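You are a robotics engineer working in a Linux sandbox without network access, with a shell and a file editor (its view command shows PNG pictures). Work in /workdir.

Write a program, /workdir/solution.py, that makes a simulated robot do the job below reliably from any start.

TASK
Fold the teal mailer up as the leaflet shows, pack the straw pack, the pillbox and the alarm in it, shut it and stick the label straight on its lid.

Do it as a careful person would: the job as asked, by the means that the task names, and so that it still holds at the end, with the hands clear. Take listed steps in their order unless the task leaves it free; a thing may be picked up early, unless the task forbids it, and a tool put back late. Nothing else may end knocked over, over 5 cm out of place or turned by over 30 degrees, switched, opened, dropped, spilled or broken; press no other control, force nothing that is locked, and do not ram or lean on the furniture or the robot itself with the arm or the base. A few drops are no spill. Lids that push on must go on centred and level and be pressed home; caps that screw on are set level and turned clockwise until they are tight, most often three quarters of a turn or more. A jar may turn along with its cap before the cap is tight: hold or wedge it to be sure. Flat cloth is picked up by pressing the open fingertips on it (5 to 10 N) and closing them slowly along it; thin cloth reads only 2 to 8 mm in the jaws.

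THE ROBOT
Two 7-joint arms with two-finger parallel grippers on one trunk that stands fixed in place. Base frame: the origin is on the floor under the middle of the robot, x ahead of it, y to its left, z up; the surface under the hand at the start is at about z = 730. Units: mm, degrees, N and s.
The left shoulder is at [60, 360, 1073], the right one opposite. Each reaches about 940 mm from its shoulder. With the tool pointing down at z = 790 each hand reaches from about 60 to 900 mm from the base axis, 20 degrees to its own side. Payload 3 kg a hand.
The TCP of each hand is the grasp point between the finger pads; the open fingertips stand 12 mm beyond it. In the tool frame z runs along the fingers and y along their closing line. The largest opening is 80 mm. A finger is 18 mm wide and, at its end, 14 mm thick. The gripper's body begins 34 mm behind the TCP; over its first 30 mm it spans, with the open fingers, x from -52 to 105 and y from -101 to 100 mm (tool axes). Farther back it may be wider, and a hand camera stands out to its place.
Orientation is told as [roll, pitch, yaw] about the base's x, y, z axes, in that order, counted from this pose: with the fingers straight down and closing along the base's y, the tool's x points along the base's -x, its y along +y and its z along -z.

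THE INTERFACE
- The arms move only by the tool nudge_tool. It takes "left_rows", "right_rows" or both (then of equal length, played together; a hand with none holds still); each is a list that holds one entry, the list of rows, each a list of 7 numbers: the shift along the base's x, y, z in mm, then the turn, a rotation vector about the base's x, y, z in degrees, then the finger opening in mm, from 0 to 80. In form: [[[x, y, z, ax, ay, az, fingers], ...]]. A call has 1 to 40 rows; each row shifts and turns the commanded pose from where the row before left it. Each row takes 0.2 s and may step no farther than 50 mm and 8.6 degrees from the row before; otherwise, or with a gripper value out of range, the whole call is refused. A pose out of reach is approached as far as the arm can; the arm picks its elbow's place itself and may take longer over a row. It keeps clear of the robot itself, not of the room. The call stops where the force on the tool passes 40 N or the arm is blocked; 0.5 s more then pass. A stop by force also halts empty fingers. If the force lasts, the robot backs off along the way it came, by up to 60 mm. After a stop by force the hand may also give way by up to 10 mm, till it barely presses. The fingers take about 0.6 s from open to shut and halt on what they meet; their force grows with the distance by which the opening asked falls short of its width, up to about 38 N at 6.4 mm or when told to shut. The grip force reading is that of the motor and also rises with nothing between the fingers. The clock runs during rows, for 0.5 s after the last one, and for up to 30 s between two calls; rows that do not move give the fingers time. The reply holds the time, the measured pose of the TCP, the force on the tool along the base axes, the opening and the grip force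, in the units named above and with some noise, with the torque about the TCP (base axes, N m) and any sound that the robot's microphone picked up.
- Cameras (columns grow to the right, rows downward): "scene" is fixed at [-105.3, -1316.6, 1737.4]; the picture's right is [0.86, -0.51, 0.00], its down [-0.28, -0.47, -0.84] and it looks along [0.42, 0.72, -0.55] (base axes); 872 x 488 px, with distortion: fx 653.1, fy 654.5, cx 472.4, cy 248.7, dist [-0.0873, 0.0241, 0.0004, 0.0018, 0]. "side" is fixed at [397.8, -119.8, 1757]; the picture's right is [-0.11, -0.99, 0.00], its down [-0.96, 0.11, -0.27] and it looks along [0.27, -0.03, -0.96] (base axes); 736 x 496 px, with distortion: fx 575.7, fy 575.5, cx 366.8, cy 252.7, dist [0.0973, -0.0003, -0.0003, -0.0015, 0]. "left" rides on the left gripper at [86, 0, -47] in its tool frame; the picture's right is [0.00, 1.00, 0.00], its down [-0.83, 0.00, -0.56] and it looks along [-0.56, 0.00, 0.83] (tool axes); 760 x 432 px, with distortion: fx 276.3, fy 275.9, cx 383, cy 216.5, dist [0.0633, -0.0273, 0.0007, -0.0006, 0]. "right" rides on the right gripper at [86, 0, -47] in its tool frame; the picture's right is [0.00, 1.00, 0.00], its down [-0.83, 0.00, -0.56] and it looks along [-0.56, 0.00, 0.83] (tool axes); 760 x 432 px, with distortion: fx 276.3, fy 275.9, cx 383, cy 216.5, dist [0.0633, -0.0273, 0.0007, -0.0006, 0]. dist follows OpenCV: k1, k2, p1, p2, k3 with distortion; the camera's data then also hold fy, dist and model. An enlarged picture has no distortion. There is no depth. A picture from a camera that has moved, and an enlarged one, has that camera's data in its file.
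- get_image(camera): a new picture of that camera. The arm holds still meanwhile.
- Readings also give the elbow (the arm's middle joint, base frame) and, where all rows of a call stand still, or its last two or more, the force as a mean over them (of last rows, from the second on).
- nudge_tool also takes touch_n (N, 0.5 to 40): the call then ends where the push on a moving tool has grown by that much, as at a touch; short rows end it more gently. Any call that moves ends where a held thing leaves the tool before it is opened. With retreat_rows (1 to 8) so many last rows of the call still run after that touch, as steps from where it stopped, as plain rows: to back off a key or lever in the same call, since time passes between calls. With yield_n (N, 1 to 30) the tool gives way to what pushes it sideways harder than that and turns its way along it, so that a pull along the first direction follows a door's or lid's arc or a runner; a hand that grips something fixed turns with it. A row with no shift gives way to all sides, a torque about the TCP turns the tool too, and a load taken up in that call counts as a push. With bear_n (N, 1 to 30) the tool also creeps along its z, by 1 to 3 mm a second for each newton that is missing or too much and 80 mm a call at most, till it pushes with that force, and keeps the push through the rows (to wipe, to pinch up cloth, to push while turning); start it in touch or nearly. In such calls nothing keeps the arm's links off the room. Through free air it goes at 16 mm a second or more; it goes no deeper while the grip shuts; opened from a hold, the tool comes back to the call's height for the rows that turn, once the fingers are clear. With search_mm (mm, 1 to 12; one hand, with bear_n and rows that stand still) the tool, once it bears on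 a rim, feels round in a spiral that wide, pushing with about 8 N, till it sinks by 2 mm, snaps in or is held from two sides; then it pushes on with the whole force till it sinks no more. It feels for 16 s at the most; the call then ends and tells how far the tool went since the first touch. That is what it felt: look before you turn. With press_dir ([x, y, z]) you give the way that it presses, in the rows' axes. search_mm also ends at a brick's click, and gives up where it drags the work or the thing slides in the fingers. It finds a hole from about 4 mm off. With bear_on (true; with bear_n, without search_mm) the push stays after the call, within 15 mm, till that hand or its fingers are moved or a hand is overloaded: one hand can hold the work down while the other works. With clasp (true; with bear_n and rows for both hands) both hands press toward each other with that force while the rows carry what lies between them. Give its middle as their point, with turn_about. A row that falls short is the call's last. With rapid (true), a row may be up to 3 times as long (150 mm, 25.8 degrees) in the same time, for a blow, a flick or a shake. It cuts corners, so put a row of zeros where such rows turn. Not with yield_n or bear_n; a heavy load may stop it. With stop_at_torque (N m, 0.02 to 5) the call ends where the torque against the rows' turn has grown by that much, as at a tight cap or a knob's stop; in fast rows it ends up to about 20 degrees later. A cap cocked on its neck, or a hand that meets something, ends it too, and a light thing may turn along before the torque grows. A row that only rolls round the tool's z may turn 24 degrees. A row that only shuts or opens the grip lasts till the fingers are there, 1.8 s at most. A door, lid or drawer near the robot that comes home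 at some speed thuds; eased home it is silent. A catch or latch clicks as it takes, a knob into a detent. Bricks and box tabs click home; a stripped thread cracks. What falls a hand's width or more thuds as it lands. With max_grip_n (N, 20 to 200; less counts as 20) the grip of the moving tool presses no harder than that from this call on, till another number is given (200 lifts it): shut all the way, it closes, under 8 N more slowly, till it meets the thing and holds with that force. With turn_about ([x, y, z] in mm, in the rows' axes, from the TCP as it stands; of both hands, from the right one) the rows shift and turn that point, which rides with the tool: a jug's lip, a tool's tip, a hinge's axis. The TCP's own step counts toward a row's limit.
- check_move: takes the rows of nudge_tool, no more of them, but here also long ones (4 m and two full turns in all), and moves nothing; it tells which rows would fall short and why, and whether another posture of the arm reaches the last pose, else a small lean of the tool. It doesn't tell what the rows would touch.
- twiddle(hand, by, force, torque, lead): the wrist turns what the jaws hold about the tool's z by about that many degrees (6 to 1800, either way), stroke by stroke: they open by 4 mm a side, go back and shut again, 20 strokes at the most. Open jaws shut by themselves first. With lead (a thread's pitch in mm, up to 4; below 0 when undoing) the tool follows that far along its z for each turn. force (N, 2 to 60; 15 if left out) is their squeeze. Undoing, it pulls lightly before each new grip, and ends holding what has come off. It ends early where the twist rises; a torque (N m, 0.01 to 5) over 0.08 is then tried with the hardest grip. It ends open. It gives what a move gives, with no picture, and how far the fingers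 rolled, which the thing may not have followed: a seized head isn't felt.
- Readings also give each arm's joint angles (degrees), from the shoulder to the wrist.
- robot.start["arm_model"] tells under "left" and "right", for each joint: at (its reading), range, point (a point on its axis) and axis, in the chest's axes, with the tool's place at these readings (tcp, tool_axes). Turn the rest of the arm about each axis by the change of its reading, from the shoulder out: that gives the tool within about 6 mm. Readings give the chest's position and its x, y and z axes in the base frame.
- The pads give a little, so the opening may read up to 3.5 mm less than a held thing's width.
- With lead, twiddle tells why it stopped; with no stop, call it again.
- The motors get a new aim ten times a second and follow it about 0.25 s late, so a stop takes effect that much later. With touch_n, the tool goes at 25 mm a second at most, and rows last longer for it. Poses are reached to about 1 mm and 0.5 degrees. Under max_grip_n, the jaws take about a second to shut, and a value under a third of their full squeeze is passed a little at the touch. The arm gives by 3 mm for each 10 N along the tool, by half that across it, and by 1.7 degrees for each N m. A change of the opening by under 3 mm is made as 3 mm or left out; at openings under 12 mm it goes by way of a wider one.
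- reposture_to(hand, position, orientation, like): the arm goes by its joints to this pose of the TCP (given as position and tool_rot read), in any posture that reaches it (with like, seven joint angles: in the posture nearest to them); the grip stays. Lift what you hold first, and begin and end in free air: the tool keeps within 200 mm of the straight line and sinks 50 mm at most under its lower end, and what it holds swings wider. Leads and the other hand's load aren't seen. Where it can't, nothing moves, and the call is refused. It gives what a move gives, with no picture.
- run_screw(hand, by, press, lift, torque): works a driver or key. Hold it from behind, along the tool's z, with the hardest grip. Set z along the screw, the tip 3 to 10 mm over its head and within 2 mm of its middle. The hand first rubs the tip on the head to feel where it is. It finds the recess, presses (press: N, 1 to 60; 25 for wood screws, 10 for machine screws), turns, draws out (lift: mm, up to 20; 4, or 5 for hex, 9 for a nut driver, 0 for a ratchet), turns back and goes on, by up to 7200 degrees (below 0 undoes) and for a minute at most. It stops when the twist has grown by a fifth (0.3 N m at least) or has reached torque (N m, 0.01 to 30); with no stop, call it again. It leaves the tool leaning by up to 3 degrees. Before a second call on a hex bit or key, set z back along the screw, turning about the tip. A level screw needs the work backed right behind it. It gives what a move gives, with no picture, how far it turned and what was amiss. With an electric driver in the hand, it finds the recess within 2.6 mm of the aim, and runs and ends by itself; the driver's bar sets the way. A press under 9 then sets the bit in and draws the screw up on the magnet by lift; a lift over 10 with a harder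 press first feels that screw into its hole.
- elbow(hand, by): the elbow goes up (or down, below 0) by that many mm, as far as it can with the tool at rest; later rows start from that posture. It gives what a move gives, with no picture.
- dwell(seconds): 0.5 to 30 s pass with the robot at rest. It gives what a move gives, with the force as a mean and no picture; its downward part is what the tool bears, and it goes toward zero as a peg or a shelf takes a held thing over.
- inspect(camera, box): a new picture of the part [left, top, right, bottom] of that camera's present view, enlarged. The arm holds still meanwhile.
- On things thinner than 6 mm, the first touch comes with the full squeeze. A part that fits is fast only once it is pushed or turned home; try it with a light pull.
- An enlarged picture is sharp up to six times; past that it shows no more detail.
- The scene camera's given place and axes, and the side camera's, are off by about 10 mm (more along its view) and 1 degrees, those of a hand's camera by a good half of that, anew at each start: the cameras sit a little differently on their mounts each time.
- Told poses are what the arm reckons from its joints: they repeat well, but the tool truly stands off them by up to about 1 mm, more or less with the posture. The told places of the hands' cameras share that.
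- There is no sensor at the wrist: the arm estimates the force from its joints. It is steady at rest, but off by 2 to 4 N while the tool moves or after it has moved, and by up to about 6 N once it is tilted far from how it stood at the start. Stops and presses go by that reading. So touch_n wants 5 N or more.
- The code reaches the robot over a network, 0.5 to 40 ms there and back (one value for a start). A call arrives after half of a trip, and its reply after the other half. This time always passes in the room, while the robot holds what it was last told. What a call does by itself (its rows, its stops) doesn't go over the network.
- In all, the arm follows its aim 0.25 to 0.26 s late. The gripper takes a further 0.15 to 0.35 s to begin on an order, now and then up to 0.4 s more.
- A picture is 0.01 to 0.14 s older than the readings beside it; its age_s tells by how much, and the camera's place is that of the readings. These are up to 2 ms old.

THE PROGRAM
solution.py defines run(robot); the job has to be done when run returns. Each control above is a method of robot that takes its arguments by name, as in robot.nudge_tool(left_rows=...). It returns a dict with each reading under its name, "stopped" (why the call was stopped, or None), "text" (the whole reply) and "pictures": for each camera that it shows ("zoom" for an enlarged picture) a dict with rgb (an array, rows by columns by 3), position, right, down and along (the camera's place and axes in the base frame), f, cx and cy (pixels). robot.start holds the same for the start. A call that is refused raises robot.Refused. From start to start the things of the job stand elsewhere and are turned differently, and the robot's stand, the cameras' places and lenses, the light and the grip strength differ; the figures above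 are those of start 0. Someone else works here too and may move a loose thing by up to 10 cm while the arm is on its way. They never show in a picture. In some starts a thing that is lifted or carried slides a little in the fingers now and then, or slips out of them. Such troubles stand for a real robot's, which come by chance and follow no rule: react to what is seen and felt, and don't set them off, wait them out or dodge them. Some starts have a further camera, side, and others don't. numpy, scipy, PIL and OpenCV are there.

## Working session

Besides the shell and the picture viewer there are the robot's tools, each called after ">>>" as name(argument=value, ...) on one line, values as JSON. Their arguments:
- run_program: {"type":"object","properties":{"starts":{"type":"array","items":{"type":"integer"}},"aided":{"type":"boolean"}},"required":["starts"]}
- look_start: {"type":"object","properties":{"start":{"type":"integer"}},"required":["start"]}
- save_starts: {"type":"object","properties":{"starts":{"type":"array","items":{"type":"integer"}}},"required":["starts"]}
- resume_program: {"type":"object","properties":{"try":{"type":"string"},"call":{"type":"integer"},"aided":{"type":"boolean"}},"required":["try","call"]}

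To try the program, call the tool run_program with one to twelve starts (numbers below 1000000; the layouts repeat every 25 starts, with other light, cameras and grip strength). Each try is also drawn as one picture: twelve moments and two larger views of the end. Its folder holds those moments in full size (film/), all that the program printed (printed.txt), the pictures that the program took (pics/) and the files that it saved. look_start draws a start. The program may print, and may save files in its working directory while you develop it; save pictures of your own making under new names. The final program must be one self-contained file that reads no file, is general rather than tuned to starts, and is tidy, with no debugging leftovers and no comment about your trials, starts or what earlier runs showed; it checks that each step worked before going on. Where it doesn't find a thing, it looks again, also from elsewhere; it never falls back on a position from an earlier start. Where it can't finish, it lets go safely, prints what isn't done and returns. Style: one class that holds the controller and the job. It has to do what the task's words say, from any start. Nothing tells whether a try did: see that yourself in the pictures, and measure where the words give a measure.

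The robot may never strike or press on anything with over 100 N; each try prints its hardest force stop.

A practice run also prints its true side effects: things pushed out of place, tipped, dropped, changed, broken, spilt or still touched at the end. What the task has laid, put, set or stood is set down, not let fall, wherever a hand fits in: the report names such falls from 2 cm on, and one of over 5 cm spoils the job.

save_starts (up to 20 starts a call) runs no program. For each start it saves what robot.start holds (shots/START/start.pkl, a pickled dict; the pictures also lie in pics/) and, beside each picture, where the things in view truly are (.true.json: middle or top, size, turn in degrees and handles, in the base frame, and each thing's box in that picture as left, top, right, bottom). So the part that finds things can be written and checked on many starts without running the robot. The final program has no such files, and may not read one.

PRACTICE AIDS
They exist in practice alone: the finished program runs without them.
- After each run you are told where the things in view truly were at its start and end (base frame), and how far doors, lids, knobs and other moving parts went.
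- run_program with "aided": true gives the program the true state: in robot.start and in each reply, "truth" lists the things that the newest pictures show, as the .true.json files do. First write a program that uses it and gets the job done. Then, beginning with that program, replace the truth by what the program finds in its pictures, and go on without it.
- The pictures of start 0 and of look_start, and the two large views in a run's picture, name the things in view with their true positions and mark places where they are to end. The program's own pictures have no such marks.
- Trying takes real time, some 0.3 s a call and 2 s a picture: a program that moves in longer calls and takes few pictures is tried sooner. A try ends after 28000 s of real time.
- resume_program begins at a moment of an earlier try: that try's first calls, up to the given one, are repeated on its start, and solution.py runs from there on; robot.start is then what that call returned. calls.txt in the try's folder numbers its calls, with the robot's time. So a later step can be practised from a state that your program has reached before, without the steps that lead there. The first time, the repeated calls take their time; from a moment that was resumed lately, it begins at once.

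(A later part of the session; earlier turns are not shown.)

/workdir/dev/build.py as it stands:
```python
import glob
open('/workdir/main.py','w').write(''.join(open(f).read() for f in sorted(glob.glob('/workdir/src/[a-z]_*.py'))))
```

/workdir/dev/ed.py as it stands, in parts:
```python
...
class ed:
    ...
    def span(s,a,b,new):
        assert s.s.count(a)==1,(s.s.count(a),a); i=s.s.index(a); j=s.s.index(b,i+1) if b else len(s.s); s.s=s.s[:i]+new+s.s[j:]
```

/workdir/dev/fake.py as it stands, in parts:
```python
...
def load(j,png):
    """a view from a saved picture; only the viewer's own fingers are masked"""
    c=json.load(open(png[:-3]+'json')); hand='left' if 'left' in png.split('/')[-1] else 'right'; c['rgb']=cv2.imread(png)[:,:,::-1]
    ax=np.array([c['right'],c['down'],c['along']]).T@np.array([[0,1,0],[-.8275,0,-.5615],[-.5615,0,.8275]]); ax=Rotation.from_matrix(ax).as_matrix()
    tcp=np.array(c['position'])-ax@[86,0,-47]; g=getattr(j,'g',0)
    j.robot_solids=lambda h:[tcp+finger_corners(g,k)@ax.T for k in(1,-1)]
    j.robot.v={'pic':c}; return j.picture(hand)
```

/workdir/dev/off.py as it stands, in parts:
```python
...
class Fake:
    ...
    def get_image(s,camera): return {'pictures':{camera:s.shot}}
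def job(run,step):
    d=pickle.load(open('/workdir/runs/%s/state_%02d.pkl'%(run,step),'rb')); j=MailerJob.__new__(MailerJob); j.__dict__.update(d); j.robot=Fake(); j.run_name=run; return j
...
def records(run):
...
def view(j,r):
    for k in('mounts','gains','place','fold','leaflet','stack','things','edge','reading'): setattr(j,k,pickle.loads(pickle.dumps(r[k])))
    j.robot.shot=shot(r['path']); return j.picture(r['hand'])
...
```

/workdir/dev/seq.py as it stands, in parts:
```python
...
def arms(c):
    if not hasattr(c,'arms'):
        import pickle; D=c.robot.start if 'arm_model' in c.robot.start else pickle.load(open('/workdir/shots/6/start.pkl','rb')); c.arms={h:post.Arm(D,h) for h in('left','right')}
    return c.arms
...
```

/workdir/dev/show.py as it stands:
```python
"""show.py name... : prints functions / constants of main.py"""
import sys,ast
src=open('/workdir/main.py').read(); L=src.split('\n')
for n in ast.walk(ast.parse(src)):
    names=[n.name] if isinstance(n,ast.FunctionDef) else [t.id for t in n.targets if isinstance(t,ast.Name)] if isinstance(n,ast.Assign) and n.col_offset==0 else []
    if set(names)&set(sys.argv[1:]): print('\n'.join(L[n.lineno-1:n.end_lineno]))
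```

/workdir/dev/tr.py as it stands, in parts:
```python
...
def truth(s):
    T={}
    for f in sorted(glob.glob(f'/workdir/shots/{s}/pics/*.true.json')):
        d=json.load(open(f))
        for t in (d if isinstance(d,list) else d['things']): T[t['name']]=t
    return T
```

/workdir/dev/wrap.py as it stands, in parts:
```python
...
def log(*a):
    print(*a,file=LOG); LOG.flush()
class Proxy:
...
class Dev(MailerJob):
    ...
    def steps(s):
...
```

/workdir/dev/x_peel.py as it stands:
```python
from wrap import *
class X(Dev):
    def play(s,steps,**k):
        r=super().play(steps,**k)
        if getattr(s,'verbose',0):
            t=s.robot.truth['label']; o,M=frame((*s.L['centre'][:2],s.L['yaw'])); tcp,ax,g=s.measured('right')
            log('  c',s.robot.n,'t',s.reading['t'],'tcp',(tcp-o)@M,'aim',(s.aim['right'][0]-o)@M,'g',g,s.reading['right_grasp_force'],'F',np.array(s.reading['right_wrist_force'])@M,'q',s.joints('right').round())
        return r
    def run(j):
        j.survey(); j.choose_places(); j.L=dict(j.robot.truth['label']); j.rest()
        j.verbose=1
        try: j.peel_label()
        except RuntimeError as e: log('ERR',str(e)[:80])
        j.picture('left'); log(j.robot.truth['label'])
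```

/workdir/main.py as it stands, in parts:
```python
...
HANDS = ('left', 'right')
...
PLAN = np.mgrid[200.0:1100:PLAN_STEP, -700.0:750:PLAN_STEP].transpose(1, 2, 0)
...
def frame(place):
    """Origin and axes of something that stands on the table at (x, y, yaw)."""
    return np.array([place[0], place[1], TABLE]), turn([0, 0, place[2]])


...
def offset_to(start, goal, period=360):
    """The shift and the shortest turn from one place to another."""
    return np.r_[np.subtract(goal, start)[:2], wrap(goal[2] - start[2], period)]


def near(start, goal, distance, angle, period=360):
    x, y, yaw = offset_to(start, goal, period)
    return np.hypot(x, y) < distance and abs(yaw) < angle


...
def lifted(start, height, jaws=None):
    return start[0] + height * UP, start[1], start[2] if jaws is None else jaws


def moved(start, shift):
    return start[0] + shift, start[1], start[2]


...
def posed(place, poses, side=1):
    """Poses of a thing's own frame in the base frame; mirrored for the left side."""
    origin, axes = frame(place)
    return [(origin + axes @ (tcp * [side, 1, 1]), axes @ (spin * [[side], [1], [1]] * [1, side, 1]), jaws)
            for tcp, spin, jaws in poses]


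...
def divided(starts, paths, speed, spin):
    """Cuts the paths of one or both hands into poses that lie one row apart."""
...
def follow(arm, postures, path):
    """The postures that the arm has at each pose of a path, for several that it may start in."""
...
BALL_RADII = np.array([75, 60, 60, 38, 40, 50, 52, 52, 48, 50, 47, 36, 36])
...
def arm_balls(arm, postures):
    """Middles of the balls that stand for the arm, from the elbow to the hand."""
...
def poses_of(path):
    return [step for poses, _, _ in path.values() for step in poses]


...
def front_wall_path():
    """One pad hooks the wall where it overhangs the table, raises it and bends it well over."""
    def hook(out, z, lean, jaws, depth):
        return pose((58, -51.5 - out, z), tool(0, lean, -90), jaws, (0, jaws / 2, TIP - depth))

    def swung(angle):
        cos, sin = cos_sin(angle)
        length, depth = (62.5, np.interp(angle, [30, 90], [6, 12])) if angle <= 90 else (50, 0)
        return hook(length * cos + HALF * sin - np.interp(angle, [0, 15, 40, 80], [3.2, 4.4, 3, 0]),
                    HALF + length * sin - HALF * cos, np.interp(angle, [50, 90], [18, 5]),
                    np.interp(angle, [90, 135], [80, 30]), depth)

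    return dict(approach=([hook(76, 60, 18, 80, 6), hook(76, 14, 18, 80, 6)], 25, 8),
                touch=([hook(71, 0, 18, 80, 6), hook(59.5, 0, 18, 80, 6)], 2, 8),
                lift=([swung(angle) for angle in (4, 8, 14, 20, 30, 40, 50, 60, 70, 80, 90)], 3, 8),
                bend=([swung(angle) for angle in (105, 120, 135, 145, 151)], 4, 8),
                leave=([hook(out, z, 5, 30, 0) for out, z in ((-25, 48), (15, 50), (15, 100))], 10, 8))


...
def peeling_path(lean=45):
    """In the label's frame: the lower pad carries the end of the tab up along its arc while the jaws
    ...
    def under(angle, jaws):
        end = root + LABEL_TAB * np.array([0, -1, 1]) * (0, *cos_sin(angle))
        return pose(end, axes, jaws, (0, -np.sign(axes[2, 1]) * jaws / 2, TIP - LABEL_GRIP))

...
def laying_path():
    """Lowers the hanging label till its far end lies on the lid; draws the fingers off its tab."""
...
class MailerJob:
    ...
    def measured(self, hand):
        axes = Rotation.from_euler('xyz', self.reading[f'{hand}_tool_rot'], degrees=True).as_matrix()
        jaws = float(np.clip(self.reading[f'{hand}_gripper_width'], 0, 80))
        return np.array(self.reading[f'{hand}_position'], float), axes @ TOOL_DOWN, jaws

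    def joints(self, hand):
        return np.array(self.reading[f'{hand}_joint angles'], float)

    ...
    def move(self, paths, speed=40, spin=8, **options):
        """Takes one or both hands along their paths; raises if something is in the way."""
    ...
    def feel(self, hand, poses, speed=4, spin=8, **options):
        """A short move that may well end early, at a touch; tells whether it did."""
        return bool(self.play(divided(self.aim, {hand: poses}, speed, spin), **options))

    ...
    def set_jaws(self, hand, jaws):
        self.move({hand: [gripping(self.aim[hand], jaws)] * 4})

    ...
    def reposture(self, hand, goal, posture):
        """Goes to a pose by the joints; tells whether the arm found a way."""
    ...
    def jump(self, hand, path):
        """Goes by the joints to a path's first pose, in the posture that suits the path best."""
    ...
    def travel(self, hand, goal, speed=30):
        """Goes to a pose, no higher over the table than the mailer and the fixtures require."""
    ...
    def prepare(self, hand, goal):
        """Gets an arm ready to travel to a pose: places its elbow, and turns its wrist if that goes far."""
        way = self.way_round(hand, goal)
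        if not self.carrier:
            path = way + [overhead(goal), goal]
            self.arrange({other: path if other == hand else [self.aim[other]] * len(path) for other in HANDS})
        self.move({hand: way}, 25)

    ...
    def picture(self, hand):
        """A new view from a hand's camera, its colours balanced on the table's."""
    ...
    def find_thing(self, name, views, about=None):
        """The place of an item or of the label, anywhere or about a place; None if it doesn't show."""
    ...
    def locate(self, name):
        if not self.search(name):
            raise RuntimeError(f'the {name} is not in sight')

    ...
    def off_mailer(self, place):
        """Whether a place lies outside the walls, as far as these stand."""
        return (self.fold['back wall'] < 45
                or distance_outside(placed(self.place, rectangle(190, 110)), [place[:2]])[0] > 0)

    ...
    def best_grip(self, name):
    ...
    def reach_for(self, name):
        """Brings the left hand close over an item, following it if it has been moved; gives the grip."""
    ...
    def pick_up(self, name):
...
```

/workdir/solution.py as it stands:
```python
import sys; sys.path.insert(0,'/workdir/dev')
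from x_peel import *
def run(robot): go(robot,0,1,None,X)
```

>>> run_program(starts=[19,44,69], aided=true)

```text
start 19: the program ran to its end; ended at 60 s after 22 calls; force stops 0; side effects: kit label is still touched; picture: runs/088_start19/film.png
truly, at the start (base frame, mm): teal mailer middle [475.0, -145.0, 731.0], turned -88.0 degrees; straw pack middle [620.0, 138.0, 738.0], turned 83.0 degrees; teal mailer inside top [479.0, -145.0, 733.0], turned -88.0 degrees; pillbox middle [767.0, 230.0, 738.0], turned 57.0 degrees; alarm middle [470.0, 303.0, 737.0], turned 95.0 degrees; label middle [548.0, -455.0, 805.0], turned -95.0 degrees; label feeder middle [591.0, -459.0, 767.0], turned -95.0 degrees; teal mailer right back ear middle [561.0, -255.0, 731.0], turned to 0.0 degrees (shut 90.0, open 0.0); teal mailer right lid wing middle [643.0, -244.0, 731.0], turned to 0.0 degrees (shut 90.0, open 0.0); teal mailer left inner wall middle [467.0, 48.0, 731.0], turned to -0.0 degrees (shut 90.0, open 0.0); teal mailer right inner wall middle [483.0, -339.0, 731.0], turned to -0.0 degrees (shut 90.0, open 0.0); teal mailer right wall top middle [481.0, -305.0, 731.0], turned to -0.0 degrees (shut 90.0, open 0.0); teal mailer right outer wall middle [480.0, -270.0, 731.0], turned to -0.0 degrees (shut 90.0, open 0.0); teal mailer left wall top middle [468.0, 14.0, 731.0], turned to -0.0 degrees (shut 90.0, open 0.0); teal mailer back wall middle [558.0, -142.0, 731.0], turned to -0.0 degrees (shut 90.0, open 0.0); teal mailer lid middle [639.0, -139.0, 731.0], turned to -0.0 degrees (shut 90.0, open 0.0)
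truly, at the end (base frame, mm): teal mailer middle [475.0, -145.0, 731.0], turned -88.0 degrees; straw pack middle [620.0, 138.0, 738.0], turned 83.0 degrees; teal mailer inside top [479.0, -145.0, 733.0], turned -88.0 degrees; pillbox middle [767.0, 230.0, 738.0], turned 57.0 degrees; alarm middle [470.0, 303.0, 737.0], turned 95.0 degrees; label middle [568.0, -457.0, 897.0], turned -95.0 degrees; label feeder middle [591.0, -459.0, 767.0], turned -95.0 degrees; teal mailer right inner wall middle [483.0, -339.0, 731.0], turned to -0.0 degrees (shut 90.0, open 0.0); teal mailer right wall top middle [481.0, -305.0, 731.0], turned to -0.0 degrees (shut 90.0, open 0.0); teal mailer left wall top middle [468.0, 14.0, 731.0], turned to -0.0 degrees (shut 90.0, open 0.0); teal mailer left inner wall middle [467.0, 48.0, 731.0], turned to -0.0 degrees (shut 90.0, open 0.0); teal mailer left outer wall middle [470.0, -20.0, 731.0], turned to -0.0 degrees (shut 90.0, open 0.0); teal mailer right outer wall middle [480.0, -270.0, 731.0], turned to -0.0 degrees (shut 90.0, open 0.0); teal mailer right back ear middle [561.0, -255.0, 731.0], turned to 0.0 degrees (shut 90.0, open 0.0); teal mailer left back ear middle [552.0, -30.0, 731.0], turned to 0.0 degrees (shut 90.0, open 0.0); teal mailer left front ear middle [389.0, -36.0, 731.0], turned to -0.0 degrees (shut 90.0, open 0.0)
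truly, parts that move: teal mailer right back ear turns from 90 (shut) to 0 (open) degrees: 0 at the start, 0 to 0 on the way, 0 at the end; teal mailer right lid wing turns from 90 (shut) to 0 (open) degrees: 0 at the start, 0 to 0 on the way, 0 at the end; teal mailer left inner wall turns from 90 (shut) to 0 (open) degrees: -0 at the start, -0 to -0 on the way, -0 at the end; teal mailer right inner wall turns from 90 (shut) to 0 (open) degrees: -0 at the start, -0 to -0 on the way, -0 at the end; teal mailer right wall top turns from 90 (shut) to 0 (open) degrees: -0 at the start, -0 to -0 on the way, -0 at the end; teal mailer right outer wall turns from 90 (shut) to 0 (open) degrees: -0 at the start, -0 to -0 on the way, -0 at the end; teal mailer left wall top turns from 90 (shut) to 0 (open) degrees: -0 at the start, -0 to -0 on the way, -0 at the end; teal mailer back wall turns from 90 (shut) to 0 (open) degrees: -0 at the start, -0 to -0 on the way, -0 at the end
(partial run: steps 0..0 only)

start 44: the program ran to its end; ended at 61 s after 22 calls; force stops 0; side effects: kit label is still touched; picture: runs/088_start44/film.png
truly, at the start (base frame, mm): teal mailer middle [475.0, -145.0, 731.0], turned -88.0 degrees; straw pack middle [620.0, 138.0, 738.0], turned 83.0 degrees; teal mailer inside top [479.0, -145.0, 733.0], turned -88.0 degrees; pillbox middle [767.0, 230.0, 738.0], turned 57.0 degrees; alarm middle [470.0, 303.0, 737.0], turned 95.0 degrees; label middle [548.0, -455.0, 805.0], turned -95.0 degrees; teal mailer right back ear middle [561.0, -255.0, 731.0], turned to 0.0 degrees (shut 90.0, open 0.0); teal mailer right outer wall middle [480.0, -270.0, 731.0], turned to -0.0 degrees (shut 90.0, open 0.0); teal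 mailer right wall top middle [481.0, -305.0, 731.0], turned to -0.0 degrees (shut 90.0, open 0.0); teal mailer right lid wing middle [643.0, -244.0, 731.0], turned to 0.0 degrees (shut 90.0, open 0.0); teal mailer left inner wall middle [467.0, 48.0, 731.0], turned to -0.0 degrees (shut 90.0, open 0.0); teal mailer right inner wall middle [483.0, -339.0, 731.0], turned to -0.0 degrees (shut 90.0, open 0.0); teal mailer back wall middle [558.0, -142.0, 731.0], turned to -0.0 degrees (shut 90.0, open 0.0); teal mailer left wall top middle [468.0, 14.0, 731.0], turned to -0.0 degrees (shut 90.0, open 0.0); label feeder middle [591.0, -459.0, 767.0], turned -95.0 degrees; teal mailer left back ear middle [552.0, -30.0, 731.0], turned to 0.0 degrees (shut 90.0, open 0.0)
truly, at the end (base frame, mm): teal mailer middle [475.0, -145.0, 731.0], turned -88.0 degrees; straw pack middle [620.0, 138.0, 738.0], turned 83.0 degrees; teal mailer inside top [479.0, -145.0, 733.0], turned -88.0 degrees; pillbox middle [767.0, 230.0, 738.0], turned 57.0 degrees; alarm middle [470.0, 303.0, 737.0], turned 95.0 degrees; label middle [568.0, -456.0, 897.0], turned -95.0 degrees; label feeder middle [591.0, -459.0, 767.0], turned -95.0 degrees; teal mailer right inner wall middle [483.0, -339.0, 731.0], turned to -0.0 degrees (shut 90.0, open 0.0); teal mailer right wall top middle [481.0, -305.0, 731.0], turned to -0.0 degrees (shut 90.0, open 0.0); teal mailer left wall top middle [468.0, 14.0, 731.0], turned to -0.0 degrees (shut 90.0, open 0.0); teal mailer left inner wall middle [467.0, 48.0, 731.0], turned to -0.0 degrees (shut 90.0, open 0.0); teal mailer left outer wall middle [470.0, -20.0, 731.0], turned to -0.0 degrees (shut 90.0, open 0.0); teal mailer right outer wall middle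 [480.0, -270.0, 731.0], turned to -0.0 degrees (shut 90.0, open 0.0); teal mailer right back ear middle [561.0, -255.0, 731.0], turned to 0.0 degrees (shut 90.0, open 0.0); teal mailer left back ear middle [552.0, -30.0, 731.0], turned to 0.0 degrees (shut 90.0, open 0.0); teal mailer left front ear middle [389.0, -36.0, 731.0], turned to -0.0 degrees (shut 90.0, open 0.0)
truly, parts that move: teal mailer right back ear turns from 90 (shut) to 0 (open) degrees: 0 at the start, 0 to 0 on the way, 0 at the end; teal mailer right outer wall turns from 90 (shut) to 0 (open) degrees: -0 at the start, -0 to -0 on the way, -0 at the end; teal mailer right wall top turns from 90 (shut) to 0 (open) degrees: -0 at the start, -0 to -0 on the way, -0 at the end; teal mailer right lid wing turns from 90 (shut) to 0 (open) degrees: 0 at the start, 0 to 0 on the way, 0 at the end; teal mailer left inner wall turns from 90 (shut) to 0 (open) degrees: -0 at the start, -0 to -0 on the way, -0 at the end; teal mailer right inner wall turns from 90 (shut) to 0 (open) degrees: -0 at the start, -0 to -0 on the way, -0 at the end; teal mailer back wall turns from 90 (shut) to 0 (open) degrees: -0 at the start, -0 to -0 on the way, -0 at the end; teal mailer left wall top turns from 90 (shut) to 0 (open) degrees: -0 at the start, -0 to -0 on the way, -0 at the end
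(partial run: steps 0..0 only)

start 69: the program ran to its end; ended at 60 s after 22 calls; force stops 0; side effects: kit label is still touched; picture: runs/088_start69/film.png
truly, at the start (base frame, mm): teal mailer middle [475.0, -145.0, 731.0], turned -88.0 degrees; straw pack middle [620.0, 138.0, 738.0], turned 83.0 degrees; teal mailer inside top [479.0, -145.0, 733.0], turned -88.0 degrees; pillbox middle [767.0, 230.0, 738.0], turned 57.0 degrees; alarm middle [470.0, 303.0, 737.0], turned 95.0 degrees; label middle [548.0, -455.0, 805.0], turned -95.0 degrees; teal mailer right outer wall middle [480.0, -270.0, 731.0], turned to -0.0 degrees (shut 90.0, open 0.0); teal mailer back wall middle [558.0, -142.0, 731.0], turned to -0.0 degrees (shut 90.0, open 0.0); teal mailer front wall middle [392.0, -149.0, 731.0], turned to 0.0 degrees (shut 90.0, open 0.0); teal mailer right back ear middle [561.0, -255.0, 731.0], turned to 0.0 degrees (shut 90.0, open 0.0); teal mailer right front ear middle [398.0, -261.0, 731.0], turned to -0.0 degrees (shut 90.0, open 0.0); teal mailer right wall top middle [481.0, -305.0, 731.0], turned to -0.0 degrees (shut 90.0, open 0.0); teal mailer right inner wall middle [483.0, -339.0, 731.0], turned to -0.0 degrees (shut 90.0, open 0.0); teal mailer lid middle [639.0, -139.0, 731.0], turned to -0.0 degrees (shut 90.0, open 0.0); teal mailer left outer wall middle [470.0, -20.0, 731.0], turned to -0.0 degrees (shut 90.0, open 0.0); teal mailer left back ear middle [552.0, -30.0, 731.0], turned to 0.0 degrees (shut 90.0, open 0.0)
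truly, at the end (base frame, mm): teal mailer middle [475.0, -145.0, 731.0], turned -88.0 degrees; straw pack middle [620.0, 138.0, 738.0], turned 83.0 degrees; teal mailer inside top [479.0, -145.0, 733.0], turned -88.0 degrees; pillbox middle [767.0, 230.0, 738.0], turned 57.0 degrees; alarm middle [470.0, 303.0, 737.0], turned 95.0 degrees; label middle [567.0, -456.0, 897.0], turned -95.0 degrees; label feeder middle [591.0, -459.0, 767.0], turned -95.0 degrees; teal mailer right inner wall middle [483.0, -339.0, 731.0], turned to -0.0 degrees (shut 90.0, open 0.0); teal mailer right wall top middle [481.0, -305.0, 731.0], turned to -0.0 degrees (shut 90.0, open 0.0); teal mailer left wall top middle [468.0, 14.0, 731.0], turned to -0.0 degrees (shut 90.0, open 0.0); teal mailer left inner wall middle [467.0, 48.0, 731.0], turned to -0.0 degrees (shut 90.0, open 0.0); teal mailer left outer wall middle [470.0, -20.0, 731.0], turned to -0.0 degrees (shut 90.0, open 0.0); teal mailer right outer wall middle [480.0, -270.0, 731.0], turned to -0.0 degrees (shut 90.0, open 0.0); teal mailer right back ear middle [561.0, -255.0, 731.0], turned to 0.0 degrees (shut 90.0, open 0.0); teal mailer left back ear middle [552.0, -30.0, 731.0], turned to 0.0 degrees (shut 90.0, open 0.0); teal mailer left front ear middle [389.0, -36.0, 731.0], turned to -0.0 degrees (shut 90.0, open 0.0)
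truly, parts that move: teal mailer right outer wall turns from 90 (shut) to 0 (open) degrees: -0 at the start, -0 to -0 on the way, -0 at the end; teal mailer back wall turns from 90 (shut) to 0 (open) degrees: -0 at the start, -0 to -0 on the way, -0 at the end; teal mailer front wall turns from 90 (shut) to 0 (open) degrees: 0 at the start, 0 to 0 on the way, 0 at the end; teal mailer right back ear turns from 90 (shut) to 0 (open) degrees: 0 at the start, 0 to 0 on the way, 0 at the end; teal mailer right front ear turns from 90 (shut) to 0 (open) degrees: -0 at the start, -0 to -0 on the way, -0 at the end; teal mailer right wall top turns from 90 (shut) to 0 (open) degrees: -0 at the start, -0 to -0 on the way, -0 at the end; teal mailer right inner wall turns from 90 (shut) to 0 (open) degrees: -0 at the start, -0 to -0 on the way, -0 at the end; teal mailer lid turns from 90 (shut) to 0 (open) degrees: -0 at the start, -0 to -0 on the way, -0 at the end
(partial run: steps 0..0 only)
```

```bash
cd /workdir; for s in 19 44 69; do grep -A12 'find label 1' runs/088_start$s/log.txt | cut -c1-200| sed 's/  */ /g'; done; python - <<'E'
import pickle
d=pickle.load(open('/workdir/shots/0/start.pkl','rb'))
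print([ (j['range']) for j in d['arm_model']['right']['joints']] if 'joints' in d['arm_model']['right'] else d['arm_model']['right'])
E
```

```text
 find label 1 [ 548.8 -454.5 -95. ] err [0.8 0.5 0. ]
 c 18 t 47.9 tcp [ -1.7 -46.4 81.6] aim [ -0.6 -46.1 81.5] g 42.0 0.0 F [-0.5 -1.2 0.7] q [ 80. -57. -115. 148. -157. 34. 9.]
 c 19 t 49.8 tcp [ -0.7 -20.8 81.9] aim [ -0.6 -21.1 81.5] g 42.0 0.2 F [-0.1 -0. -0.3] q [ 84. -58. -115. 144. -155. 33. 7.]
 c 20 t 53.6 tcp [ -1.3 -28.1 91. ] aim [ -0.6 -28.4 91.1] g 0.5 40.0 F [-0.3 -0.8 -0.1] q [ 82. -56. -114. 146. -154. 32. 7.]
 c 21 t 59.9 tcp [ -1.5 -2.4 193.1] aim [ -0.6 -3. 193.7] g 0.5 39.9 F [-0.9 -0.8 1.6] q [ 75. -41. -99. 145. -134. 22. 3.]
{'name': 'label', 'centre': [568.0, -457.0, 897.0], 'size': [55.0, 80.0, 0.0], 'yaw': -95.0, 'tilt': 49, 'foot_top_z': [867.0, 927.0]}
END call 22 t 59.9 real 118
 find label 1 [ 548.5 -455.2 -95.5] err [ 0.5 -0.2 -0.5]
 c 18 t 48.4 tcp [ -0.6 -46.2 81.1] aim [ -0.2 -46.3 81.5] g 41.6 0.1 F [-0.8 1. -1.4] q [ 79. -57. -115. 148. -158. 34. 8.]
 c 19 t 50.4 tcp [ -0.7 -20.8 81.5] aim [ 0. -21.3 81.5] g 41.6 0.0 F [-1.8 0.4 0.2] q [ 84. -58. -115. 144. -155. 33. 8.]
 c 20 t 54.4 tcp [ -0.2 -28.5 90.6] aim [ -0. -28.5 91.1] g 0.3 26.1 F [-2. 0.3 0.9] q [ 82. -56. -114. 146. -155. 32. 8.]
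 c 21 t 60.7 tcp [ -0.6 -2.8 192.4] aim [ 0.2 -3.2 193.7] g 0.3 26.6 F [-1. 2.2 -0.5] q [ 75. -42. -99. 145. -135. 22. 3.]
{'name': 'label', 'centre': [568.0, -456.0, 897.0], 'size': [55.0, 80.0, 0.0], 'yaw': -95.0, 'tilt': 49, 'foot_top_z': [867.0, 927.0]}
END call 22 t 60.7 real 117
 find label 1 [ 547.5 -454. -94. ] err [-0.5 1. 1. ]
 c 18 t 48.1 tcp [ -0.1 -46.9 82. ] aim [ -0.1 -47.4 81.5] g 42.3 0.2 F [ 1.7 -0.6 0.7] q [ 78. -59. -115. 148. -157. 33. 6.]
 c 19 t 50.0 tcp [ -0.6 -22.1 81.4] aim [ -0.6 -22.4 81.5] g 42.3 0.0 F [1.1 0.1 0.2] q [ 82. -60. -115. 144. -154. 32. 5.]
 c 20 t 53.9 tcp [ -1. -29.2 91.2] aim [ -0.4 -29.6 91.1] g 0.4 43.9 F [-0.6 1.8 0.4] q [ 81. -58. -114. 146. -154. 31. 6.]
 c 21 t 60.2 tcp [ -1.5 -3.8 193.1] aim [ -0.9 -4.3 193.7] g 0.4 44.3 F [ 1. -0.1 -0.3] q [ 74. -44. -99. 145. -133. 22. -0.]
{'name': 'label', 'centre': [567.0, -456.0, 897.0], 'size': [55.0, 80.0, 0.0], 'yaw': -95.0, 'tilt': 49, 'foot_top_z': [867.0, 927.0]}
END call 22 t 60.2 real 118
{'at': [5.61, -18.84, 7.96, 144.05, 3.1, 54.64, 11.32], 'range': [[-164.0, 164.0], [-99.0, 99.0], [-164.0, 164.0], [6.0, 174.0], [-164.0, 164.0], [-33.0, 179.0], [-209.0, 119.0]], 'point': [[60.0, -360.0, 0.0], [60.0, -360.0, 0.0], [-41.5, -370.0, 299.1], [34.3, -351.0, 325.5], [387.3, -275.7, 170.5], [387.3, -275.7, 170.5], [473.6, -258.5, 63.6]], 'axis': [[0.0, 0.0, 1.0], [-0.0977, 0.9952, 0.0], [-0.3213, -0.0315, 0.9465], [-0.2272, 0.9728, -0.0447], [0.7999, 0.1602, -0.5784], [-0.1968, 0.9804, -0.0006], [0.0005, -0.0005, -1.0]], 'slides': [False, False, False, False, False, False, False], 'tcp': [473.7, -258.5, -36.4], 'tool_axes': [[-1.0, -0.0005, -0.0005], [-0.0005, 1.0, -0.0005], [0.0005, -0.0005, -1.0]]}
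```

```bash
cd /workdir/dev; export OMP_NUM_THREADS=1 OPENBLAS_NUM_THREADS=1; cat > t_p.py <<'E'
from off import *
for run in ('087_start19','085_start19'):
    R=records(run); j=job(run,18)
    r=[r for r in R if 'peel_label' in r['by']][0]; v=view(j,r); seen=j.find_thing('label',[v]); print(seen)
    j.aim={h:j.measured(h) for h in HANDS}
    path, laying = peeling_path(), posed(j.place, poses_of(laying_path()))
    def rep(hand,goal,q):
        print('posture',q); P=posed(seen,poses_of(path)); Q=follow(j.arms[hand],q[None],P)[:,0]; print(Q[[1,2,5,6,-1]]); B=arm_balls(j.arms[hand],Q[6][None]); print(B[0].round()); return True
    j.reposture=rep
    j.jump('right', posed(seen, poses_of(path)) + laying)
print(BALL_RADII)
E
python t_p.py | cut -c1-420
```

```text
[ 549.2 -454.8  -94. ]
posture [-118.2   72.3   80.5  155.9 -134.9   41.6  -23.5]
[[-118.2   72.3   80.5  155.9 -134.9   41.6  -23.5]
 [-112.1   78.8   65.5  150.6 -152.2   42.3  -19. ]
 [-109.2   79.3   67.5  147.9 -149.1   42.8  -19.8]
 [-109.7   79.1   67.4  148.5 -149.3   42.7  -19.7]
 [-111.7   72.9   83.5  149.7 -128.8   43.2  -25.5]]
[[  25. -684. 1102.]
 [ 131. -701. 1053.]
 [ 181. -659. 1028.]
 [ 200. -588.  958.]
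 [ 240. -541.  922.]
 [ 292. -490.  887.]
 [ 322. -508.  919.]
 [ 354. -528.  952.]
 [ 346. -441.  995.]
 [ 392. -444.  949.]
 [ 438. -447.  903.]
 [ 422. -446.  820.]
 [ 521. -453.  919.]]
[ 549.  -455.   -94.5]
posture [-118.3   72.7   80.6  156.1 -135.    42.4  -23.2]
[[-118.3   72.7   80.6  156.1 -135.    42.4  -23.2]
 [-112.2   79.    65.5  150.8 -152.4   42.9  -18.6]
 [-109.3   79.6   67.6  148.2 -149.2   43.4  -19.4]
 [-109.8   79.3   67.5  148.7 -149.4   43.3  -19.4]
 [-111.8   73.3   83.7  149.9 -129.    43.9  -25.1]]
[[  24. -684. 1100.]
 [ 130. -700. 1052.]
 [ 181. -659. 1027.]
 [ 199. -588.  958.]
 [ 240. -540.  922.]
 [ 291. -489.  887.]
 [ 322. -507.  919.]
 [ 354. -526.  953.]
 [ 346. -439.  995.]
 [ 392. -443.  949.]
 [ 438. -446.  903.]
 [ 422. -445.  820.]
 [ 520. -453.  919.]]
[75 60 60 38 40 50 52 52 48 50 47 36 36]
```

```bash
cd /workdir; cat runs/088_start19/calls.txt | tail -9; cat > dev/x_peel2.py <<'E'
from x_peel import *
def trial(robot,d,q=None,path=None,rowwise=False):
    j=X(Proxy(robot)); j.L=dict(centre=[548.,-455.,805.],yaw=-95.); j.robot.truth['label']=j.L; j.verbose=1
    seen=np.r_[549.2,-454.8,-94.]; path=path or peeling_path()
    P=lambda k:posed(seen,[moved(p,d) for p in path[k][0]])
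    log(j.reposture('right',P('approach')[0],np.array(q if q is not None else [-118.2,72.3,80.5,155.9,-134.9,41.6,-23.5])))
    try:
        for k,(_,speed,spin) in path.items():
            if rowwise and k=='pinch':
                for st in divided(j.aim,{'right':P(k)},speed,spin)[:10]:
                    if j.play([st]*2): break
            else: j.move({'right':P(k)},speed,spin)
    except RuntimeError as e: log('ERR',str(e)[:80])
    j.robot.get_image(camera='right'); log(j.robot.truth['label'])
E
printf "import sys; sys.path.insert(0,'/workdir/dev')\nfrom x_peel2 import *\ndef run(robot): trial(robot,(0,0,0))\n" > solution.py
```

```text
14 38.9 s nudge_tool
15 41.0 s nudge_tool
16 41.0 s get_image
17 46.0 s reposture_to
18 47.9 s nudge_tool
19 49.8 s nudge_tool
20 53.6 s nudge_tool
21 59.9 s nudge_tool
22 59.9 s get_image
```

>>> resume_program(try="088_start19", call=16, aided=true)

```text
start 19: the program ran to its end; ended at 60 s after 6 calls; force stops 0; side effects: kit label is still touched; picture: runs/089_start19/film.png
truly, at the start (base frame, mm): teal mailer middle [475.0, -145.0, 731.0], turned -88.0 degrees; straw pack middle [620.0, 138.0, 738.0], turned 83.0 degrees; teal mailer inside top [479.0, -145.0, 733.0], turned -88.0 degrees; pillbox middle [767.0, 230.0, 738.0], turned 57.0 degrees; alarm middle [470.0, 303.0, 737.0], turned 95.0 degrees; label middle [548.0, -455.0, 805.0], turned -95.0 degrees; label feeder middle [591.0, -459.0, 767.0], turned -95.0 degrees; teal mailer right back ear middle [561.0, -255.0, 731.0], turned to 0.0 degrees (shut 90.0, open 0.0); teal mailer right lid wing middle [643.0, -244.0, 731.0], turned to 0.0 degrees (shut 90.0, open 0.0); teal mailer left inner wall middle [467.0, 48.0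, 731.0], turned to -0.0 degrees (shut 90.0, open 0.0); teal mailer right inner wall middle [483.0, -339.0, 731.0], turned to -0.0 degrees (shut 90.0, open 0.0); teal mailer right wall top middle [481.0, -305.0, 731.0], turned to -0.0 degrees (shut 90.0, open 0.0); teal mailer right outer wall middle [480.0, -270.0, 731.0], turned to -0.0 degrees (shut 90.0, open 0.0); teal mailer left wall top middle [468.0, 14.0, 731.0], turned to -0.0 degrees (shut 90.0, open 0.0); teal mailer back wall middle [558.0, -142.0, 731.0], turned to -0.0 degrees (shut 90.0, open 0.0); teal mailer lid middle [639.0, -139.0, 731.0], turned to -0.0 degrees (shut 90.0, open 0.0)
truly, at the end (base frame, mm): teal mailer middle [475.0, -145.0, 731.0], turned -88.0 degrees; straw pack middle [620.0, 138.0, 738.0], turned 83.0 degrees; teal mailer inside top [479.0, -145.0, 733.0], turned -88.0 degrees; pillbox middle [767.0, 230.0, 738.0], turned 57.0 degrees; alarm middle [470.0, 303.0, 737.0], turned 95.0 degrees; label middle [568.0, -456.0, 899.0], turned -95.0 degrees; label feeder middle [591.0, -459.0, 767.0], turned -95.0 degrees; teal mailer right inner wall middle [483.0, -339.0, 731.0], turned to -0.0 degrees (shut 90.0, open 0.0); teal mailer right wall top middle [481.0, -305.0, 731.0], turned to -0.0 degrees (shut 90.0, open 0.0); teal mailer left wall top middle [468.0, 14.0, 731.0], turned to -0.0 degrees (shut 90.0, open 0.0); teal mailer left inner wall middle [467.0, 48.0, 731.0], turned to -0.0 degrees (shut 90.0, open 0.0); teal mailer left outer wall middle [470.0, -20.0, 731.0], turned to -0.0 degrees (shut 90.0, open 0.0); teal mailer right outer wall middle [480.0, -270.0, 731.0], turned to -0.0 degrees (shut 90.0, open 0.0); teal mailer right back ear middle [561.0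, -255.0, 731.0], turned to 0.0 degrees (shut 90.0, open 0.0); teal mailer left back ear middle [552.0, -30.0, 731.0], turned to 0.0 degrees (shut 90.0, open 0.0); teal mailer left front ear middle [389.0, -36.0, 731.0], turned to -0.0 degrees (shut 90.0, open 0.0)
truly, parts that move: teal mailer right back ear turns from 90 (shut) to 0 (open) degrees: 0 at the start, 0 to 0 on the way, 0 at the end; teal mailer right lid wing turns from 90 (shut) to 0 (open) degrees: 0 at the start, 0 to 0 on the way, 0 at the end; teal mailer left inner wall turns from 90 (shut) to 0 (open) degrees: -0 at the start, -0 to -0 on the way, -0 at the end; teal mailer right inner wall turns from 90 (shut) to 0 (open) degrees: -0 at the start, -0 to -0 on the way, -0 at the end; teal mailer right wall top turns from 90 (shut) to 0 (open) degrees: -0 at the start, -0 to -0 on the way, -0 at the end; teal mailer right outer wall turns from 90 (shut) to 0 (open) degrees: -0 at the start, -0 to -0 on the way, -0 at the end; teal mailer left wall top turns from 90 (shut) to 0 (open) degrees: -0 at the start, -0 to -0 on the way, -0 at the end; teal mailer back wall turns from 90 (shut) to 0 (open) degrees: -0 at the start, -0 to -0 on the way, -0 at the end
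```

```bash
cd /workdir; cat runs/089_start19/log.txt | cut -c1-200| sed 's/  */ /g'; python - <<'E'
import json,glob
for f in ['runs/087_start19/pics/553_right.json']:
    print(open(f).read()[:600])
E
```

```text
True
 c 2 t 47.9 tcp [ 0.8 -45.3 80.9] aim [ 0.5 -45.6 81.5] g 42.0 0.0 F [-0.7 -1.2 0. ] q [-112. 78. 65. 150. -152. 42. -18.]
 c 3 t 49.8 tcp [ -0.5 -19.7 81.5] aim [ 0.1 -20.6 81.5] g 42.0 0.0 F [-0.8 -0.7 0.2] q [-108. 80. 66. 147. -150. 43. -20.]
 c 4 t 53.2 tcp [ 0. -26.9 90.6] aim [ 0.2 -27.9 91.1] g 0.5 39.7 F [-1.9 -0.3 0.6] q [-110. 79. 68. 148. -149. 43. -19.]
 c 5 t 59.5 tcp [ -1. -1.4 192.6] aim [ -0.2 -2.5 193.7] g 0.5 40.0 F [-0.4 -1.9 1.6] q [-111. 73. 83. 150. -129. 43. -25.]
{'name': 'label', 'centre': [568.0, -456.0, 899.0], 'size': [55.0, 80.0, 0.0], 'yaw': -95.0, 'tilt': 49, 'foot_top_z': [869.0, 929.0]}
{"position": [503.4, -540.1, 979.9], "right": [-0.9971, 0.0753, 0.0035], "down": [0.0643, 0.824, 0.563], "along": [0.0396, 0.5616, -0.8265], "f": 276.3, "cx": 383.0, "cy": 216.5, "fy": 275.9, "dist": [0.0633, -0.0273, 0.0007, -0.0006, 0], "model": "radial", "age_s": 0.02}
```

```bash
cd /workdir/dev; export OMP_NUM_THREADS=1 OPENBLAS_NUM_THREADS=1; cat > /tmp/e.py <<'E'
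from ed import ed
with ed('h_job') as f:
    f.span("    def reach_for(self, name):","    def pick_up(self, name):",'''    def reach_for(self, name):
        """Brings the left hand close over an item, following it if it has been moved; gives the grip."""
        height, lowest = 120, 40
        for _ in range(8):
            grip = self.best_grip(name)
            goal = posed(self.things[name], [grip[0]])[0]
            if height == 120:
                self.prepare('left', goal)
            self.travel('left', lifted(goal, height))
            seen = self.find_thing(name, [self.picture('left')], self.things[name])
            if seen is None or not self.off_mailer(seen):
                if height == 120:
                    self.locate(name)
                height, lowest = 120, min(120, lowest + 40)         # glare and shade change with the height
                continue
            steady = near(self.things[name], seen, 6, 5, 180)
            self.things[name] = self.things[name] + offset_to(self.things[name], seen, 180)
            if steady and height == lowest:
                return grip
            height = lowest
        raise RuntimeError(f'the {name} could not be made out')

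''')
    f.rep('''                for poses, speed, spin in path.values():
                    self.move({'right': posed(seen, poses)}, speed, spin)
                self.carrier = 'right'
                return
''','''                for name, (poses, speed, spin) in path.items():
                    if name == 'pinch':
                        self.carrier = 'right'
                        self.feel('right', posed(seen, poses), speed, spin)
                        self.set_jaws('right', 0)
                    else:
                        self.move({'right': posed(seen, poses)}, speed, spin)
                return
''')
with ed('f_see') as f:
    f.rep("& (PLAN[..., 0] > self.edge)\n","& (PLAN[..., 0] > self.edge)\n        on_table &= np.linalg.norm(PLAN, axis=-1) < 1080\n")
with ed('a_head') as f:
    f.rep("'pink', 'table teal')","'pink', 'table shade teal')")
    f.rep("'blue violet', 'table teal')","'green blue violet',\n                      'table shade teal')")
    f.rep("'red pink', 'table teal')","'red pink', 'table shade teal')")
with ed('c_paths') as f:
    f.rep("[under(lean, 0)] * 6","[under(lean, 0)] * 2")
E
cat ed.py; cp /tmp/e.py e_tmp.py; python e_tmp.py; python build.py; python show.py THINGS reach_for | head -20; cat t_f.py
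```

```text
"""edit helper: with ed('e_move') as f: f.rep(a,b); f.span(start,end,new)"""
class ed:
    def __init__(s,n): s.p=f'/workdir/src/{n}.py' if '/' not in n else n; s.s=open(s.p).read()
    def __enter__(s): return s
    def __exit__(s,t,*a):
        if t is None: open(s.p,'w').write(s.s)
    def rep(s,a,b,n=1):
        assert s.s.count(a)==n,(s.s.count(a),a); s.s=s.s.replace(a,b)
    def span(s,a,b,new):
        assert s.s.count(a)==1,(s.s.count(a),a); i=s.s.index(a); j=s.s.index(b,i+1) if b else len(s.s); s.s=s.s[:i]+new+s.s[j:]
THINGS = {'straw pack': ((130, 36, 0, 16), 'pink white', 'pink', 'table shade teal'),
          'pillbox': ((119, 32, 16, 16), 'red orange yellow green blue violet white', 'green blue violet',
                      'table shade teal'),
          'alarm': ((62, 40, 9, 15), 'grey black red white', 'red pink', 'table shade teal'),
          'label': ((55, 80, 75, 75), 'white', 'white', 'grey black shade')}
    def reach_for(self, name):
        """Brings the left hand close over an item, following it if it has been moved; gives the grip."""
        height, lowest = 120, 40
        for _ in range(8):
            grip = self.best_grip(name)
            goal = posed(self.things[name], [grip[0]])[0]
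            if height == 120:
                self.prepare('left', goal)
            self.travel('left', lifted(goal, height))
            seen = self.find_thing(name, [self.picture('left')], self.things[name])
            if seen is None or not self.off_mailer(seen):
                if height == 120:
                    self.locate(name)
                height, lowest = 120, min(120, lowest + 40)         # glare and shade change with the height
                continue
import sys; from off import *
for run in sys.argv[1:]:
    R=records(run); j=job(run,1); out=[]
    S=[view(j,r) for r in R[:8]]; 
    for k in('mounts','edge'): setattr(j,k,R[8][k])
    S=[aim_view(v,j.mounts[v['hand']]) for v in S]
    def err(p,t,name):
        if p is None: return 'NONE'
        e=offset_to((*t['centre'][:2],t['yaw']),p,360 if name=='label' else 180); return '%s %.0f/%.0f'%(name[0],np.hypot(*e[:2]),e[2])
    print(run[4:],'survey',[err(j.find_thing(n,S),R[7]['truth'][n],n) for n in THINGS],end=' close ')
    for r in [r for r in R if 'reach_for' in r['by'] and 'overview' not in r['by']][:14]:
        v=view(j,r); tcp=j.measured('left')[0]; name=min(j.loose_items(),key=lambda n:np.linalg.norm(j.things[n][:2]-tcp[:2]))
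        out.append(err(j.find_thing(name,[v],j.things[name]),r['truth'][name],name))
    print(', '.join(out))
```

```bash
cd /workdir/dev; export OMP_NUM_THREADS=1 OPENBLAS_NUM_THREADS=1; cat > e_tmp.py <<'E'
from ed import ed
with ed('h_job') as f:
    f.span("    def reach_for(self, name):","    def pick_up(self, name):",'''    def reach_for(self, name):
        """Brings the left hand close over an item, following it if it has been moved; gives the grip."""
        for lowest in (40, 80, 120):            # glare and shade change with the height
            self.prepare('left', posed(self.things[name], self.best_grip(name)[:1])[0])
            for height in [120] + [lowest] * 4:
                grip = self.best_grip(name)
                self.travel('left', lifted(posed(self.things[name], grip[:1])[0], height))
                seen = self.find_thing(name, [self.picture('left')], self.things[name])
                if seen is None or not self.off_mailer(seen):
                    break
                steady = near(self.things[name], seen, 6, 5, 180)
                self.things[name] = self.things[name] + offset_to(self.things[name], seen, 180)
                if steady and height == lowest:
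                    return grip
            self.locate(name)
        raise RuntimeError(f'the {name} could not be made out')

''')
E
python e_tmp.py; python build.py; sed -i 's/\[:14\]/[:9]/' t_f.py; (timeout 550 python t_f.py 087_start209 087_start19 087_start206 087_start208 087_start211 087_start213 087_start217 087_start223 085_start135 085_start14 > /tmp/f1.txt 2>&1 &  timeout 550 python t_f.py 085_start16 085_start20 085_start21 085_start22 085_start24 079_start10 079_start11 079_start13 079_start15 079_start18 079_start2 > /tmp/f2.txt 2>&1; wait); cat /tmp/f1.txt /tmp/f2.txt | cut -c1-220
```

```text
start209 survey ['s 2/0', 'p 2/1', 'a 2/0', 'l 1/-1'] close p 1/-1, p 1/-1, p 1/-0, p 1/0, p 1/-2, p 2/0, p 1/-2, p 1/-1, p 1/1
start19 survey ['s 2/0', 'p 2/3', 'a 3/-2', 'l 2/1'] close a 4/-1, a 4/-2, s 2/0, s 3/0, s 1/-0, s 2/-0, p 1/-1, p 1/0, a 2/1
start206 survey ['s 1/0', 'p 1/1', 'a 2/-2', 'l 1/-1'] close s 1/-0, s 0/-0, a 2/2, a 2/0, s 1/-0, s 1/-0, p 2/0, p 1/2, a 1/-1
start208 survey ['s 2/0', 'p 1/-0', 'a 2/-2', 'l 606/-3'] close s 1/0, s 1/-0, p 1/0, p 2/-0, a 1/-4, a 2/-2
start211 survey ['s 1/0', 'p 2/-1', 'a 3/-2', 'l 2/1'] close p 1/-0, p 3/1, s 2/0, s 2/0, p 1/-1, p 1/0, a 2/-2, a 1/2, a 2/2
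start213 survey ['s 1/-1', 'p 2/-0', 'a 5/2', 'l 3/2'] close p 2/1, p 2/0, s 1/0, s 0/0, p 1/-0, p 1/-0, a 2/-2, a 3/0
start217 survey ['s 1/0', 'p 0/4', 'a 2/2', 'l 0/-1'] close s 1/0, s 1/0, a 0/-2, a 2/2, s 2/-0, s 2/0, p 1/1, p 1/0, a 1/2
start223 survey ['s 2/-0', 'p 3/-0', 'a 2/2', 'l 692/4'] close s 1/0, s 2/1, s 2/0, p 4/2, p 3/0, a 1/-1, a 3/1, s 2/0, s 2/0
start135 survey ['s 1/1', 'p 1/0', 'a 3/-1', 'l 2/0'] close s 1/-0, s 2/-0, p 1/-1, p 2/0, s 1/0, s 1/0, p 1/0, p 1/-2, a 4/-1
start14 survey ['s 1/0', 'p 6/-1', 'a 2/-1', 'l 1/0'] close s 1/1, s 1/0, a 2/2, a 2/2, s 1/-0, s 1/0, p 1/1, p 0/2, a 2/3
start16 survey ['s 1/0', 'p 1/-1', 'a 1/1', 'l 0/0'] close s 2/-0, s 2/0, p 1/1, p 0/0, a 1/-2, a 0/-2, s 0/0, s 1/0, p 1/1
start20 survey ['s 1/0', 'p 3/2', 'a 3/-1', 'l 771/-137'] close p 1/0, p 1/0, a 4/4, a 4/2, s 1/-0, s 1/-0, p 2/-1, p 1/0, a 3/2
start21 survey ['s 2/0', 'p 2/0', 'a 2/-3', 'l 2/-0'] close s 1/-1, s 1/-0, p 2/-2, p 3/-3, a 2/0, a 3/1
start22 survey ['s 2/0', 'p 3/2', 'a 1/0', 'l 2/-0'] close s 1/0, s 2/-0, a 2/1, a 3/-1, s 2/-0, s 1/-0, p 2/1, p 2/-1, a 1/-1
start24 survey ['s 0/0', 'p 1/0', 'a 2/-1', 'l 1/0'] close s 1/1, s 1/0, p 1/0, p 2/0, s 1/0, s 2/0, p 1/0, p 1/0, a 2/0
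start10 survey ['s 1/0', 'p 1/1', 'a 1/1', 'l 2/1'] close s 2/-0, s 1/0, p 1/0, p 2/0, s 2/-0, s 1/-1, p 3/-2, p 2/-0, a 4/5
start11 survey ['s 1/0', 'p 2/-0', 'a 4/2', 'l 2/-2'] close p 1/0, p 1/1, s 2/-0, s 2/0, p 0/-1, p 2/1, a 1/-1, a 2/-1
start13 survey ['s 2/2', 'p 4/0', 'a 4/2', 'l 3/-1'] close p 0/0, p 0/0, s 1/0, s 1/0, p 0/1, p 0/-1, a 1/0, a 3/2, a 3/-2
start15 survey ['s 1/1', 'p 3/2', 'a 2/1', 'l 2/-0'] close s 1/0, s 2/0, s 1/0, s 1/0, s 2/0, s 2/0, s 1/0, s 23/0, s 2/0
start18 survey ['s 1/-0', 'p 1/-2', 'a 3/0', 'l 2/0'] close a 1/-0, a 1/3, s 1/0, s 2/-0, p 1/0, p 0/1, a 2/-1, a 3/2
start2 survey ['s 2/-0', 'p 8/2', 'a 2/1', 'NONE'] close s 1/0, s 1/0, a 2/1, a 2/1, s 1/-0, s 0/0, p 2/-1, p 1/0, a 2/2
```

```bash
cd /workdir; for r in 087_start208 087_start223 085_start20 079_start2; do grep -m3 "find label" runs/$r/log.txt; done; python dev/show.py PLAN PLAN_STEP plan_patch
```

```text
      find label 8 [ 738.  -354.5  -73.5] err [ 0.  -1.5 -1.5]
      find label 1 [ 737.5 -352.   -71.5] err [-0.5  1.   0.5]
      find label 8 [ 483.  -383.5  -63.8] err [ 0.  -0.5  0.2]
      find label 1 [ 484.5 -384.2  -64. ] err [ 1.5 -1.2  0. ]
      find label 8 [ 600.5 -315.8  -88. ] err [ 1.5 -1.8 -1. ]
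      find label 1 [ 599.5 -314.   -87.5] err [ 0.5  0.  -0.5]
      find label 8 [ 614. -456.  -77.] err [1. 0. 1.]
      find label 1 [ 612.8 -454.5  -77.2] err [-0.2  1.5  0.8]
PLAN_STEP = 4                   # the grid on which the table is mapped
PLAN = np.mgrid[200.0:1100:PLAN_STEP, -700.0:750:PLAN_STEP].transpose(1, 2, 0)
def plan_patch(length, width, yaw):
    """A rectangle as a filter on the grid of PLAN."""
    return paint((51, 51), [25 + placed((0, 0, yaw), rectangle(length, width))[:, ::-1] / PLAN_STEP])
```

```bash
cd /workdir/dev; export OMP_NUM_THREADS=1 OPENBLAS_NUM_THREADS=1; sed -i 's/^    S=\[aim_view(v,j.mounts/    [hide(v,[placed(R[4]["leaflet"],LEAFLET)]) for v in S[:4]]\n&/; s/\[:9\]/[:0]/' t_f.py; python t_f.py 087_start208 087_start223 085_start20 079_start2; cd ..; printf "import sys; sys.path.insert(0,'/workdir/dev')\nfrom wrap import *\ndef run(robot): go(robot,18,99,'087_start19')\n" > solution.py
```

```text
start208 survey ['s 2/0', 'p 1/-0', 'a 2/-2', 'l 2/-2'] close 
start223 survey ['s 2/-0', 'p 3/-0', 'a 2/2', 'l 0/0'] close 
start20 survey ['s 1/0', 'p 3/2', 'a 3/-1', 'l 2/-1'] close 
start2 survey ['s 2/-0', 'p 8/2', 'a 2/1', 'l 1/1'] close 
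```

```bash
cd /workdir; cat > dev/x_v.py <<'E'
from wrap import *
class X(Dev):
    def play(s,steps,**k):
        r=super().play(steps,**k)
        if 'right' in steps[0] and s.measured('right')[0][1]<-300:
            o,M=frame((548,-455,-95)); tcp,ax,g=s.measured('right')
            log('  c',s.robot.n,'t',s.reading['t'],'tcp',(tcp-o)@M,'aim',(s.aim['right'][0]-o)@M,'g',g,s.reading['right_grasp_force'],'F',np.array(s.reading['right_wrist_force'])@M,'q',s.joints('right').round())
            if r: log(s.reading['text'])
        return r
E
printf "import sys; sys.path.insert(0,'/workdir/dev')\nfrom x_v import *\ndef run(robot): go(robot,18,99,'087_start19',X)\n" > solution.py
```

```text
(no output)
```

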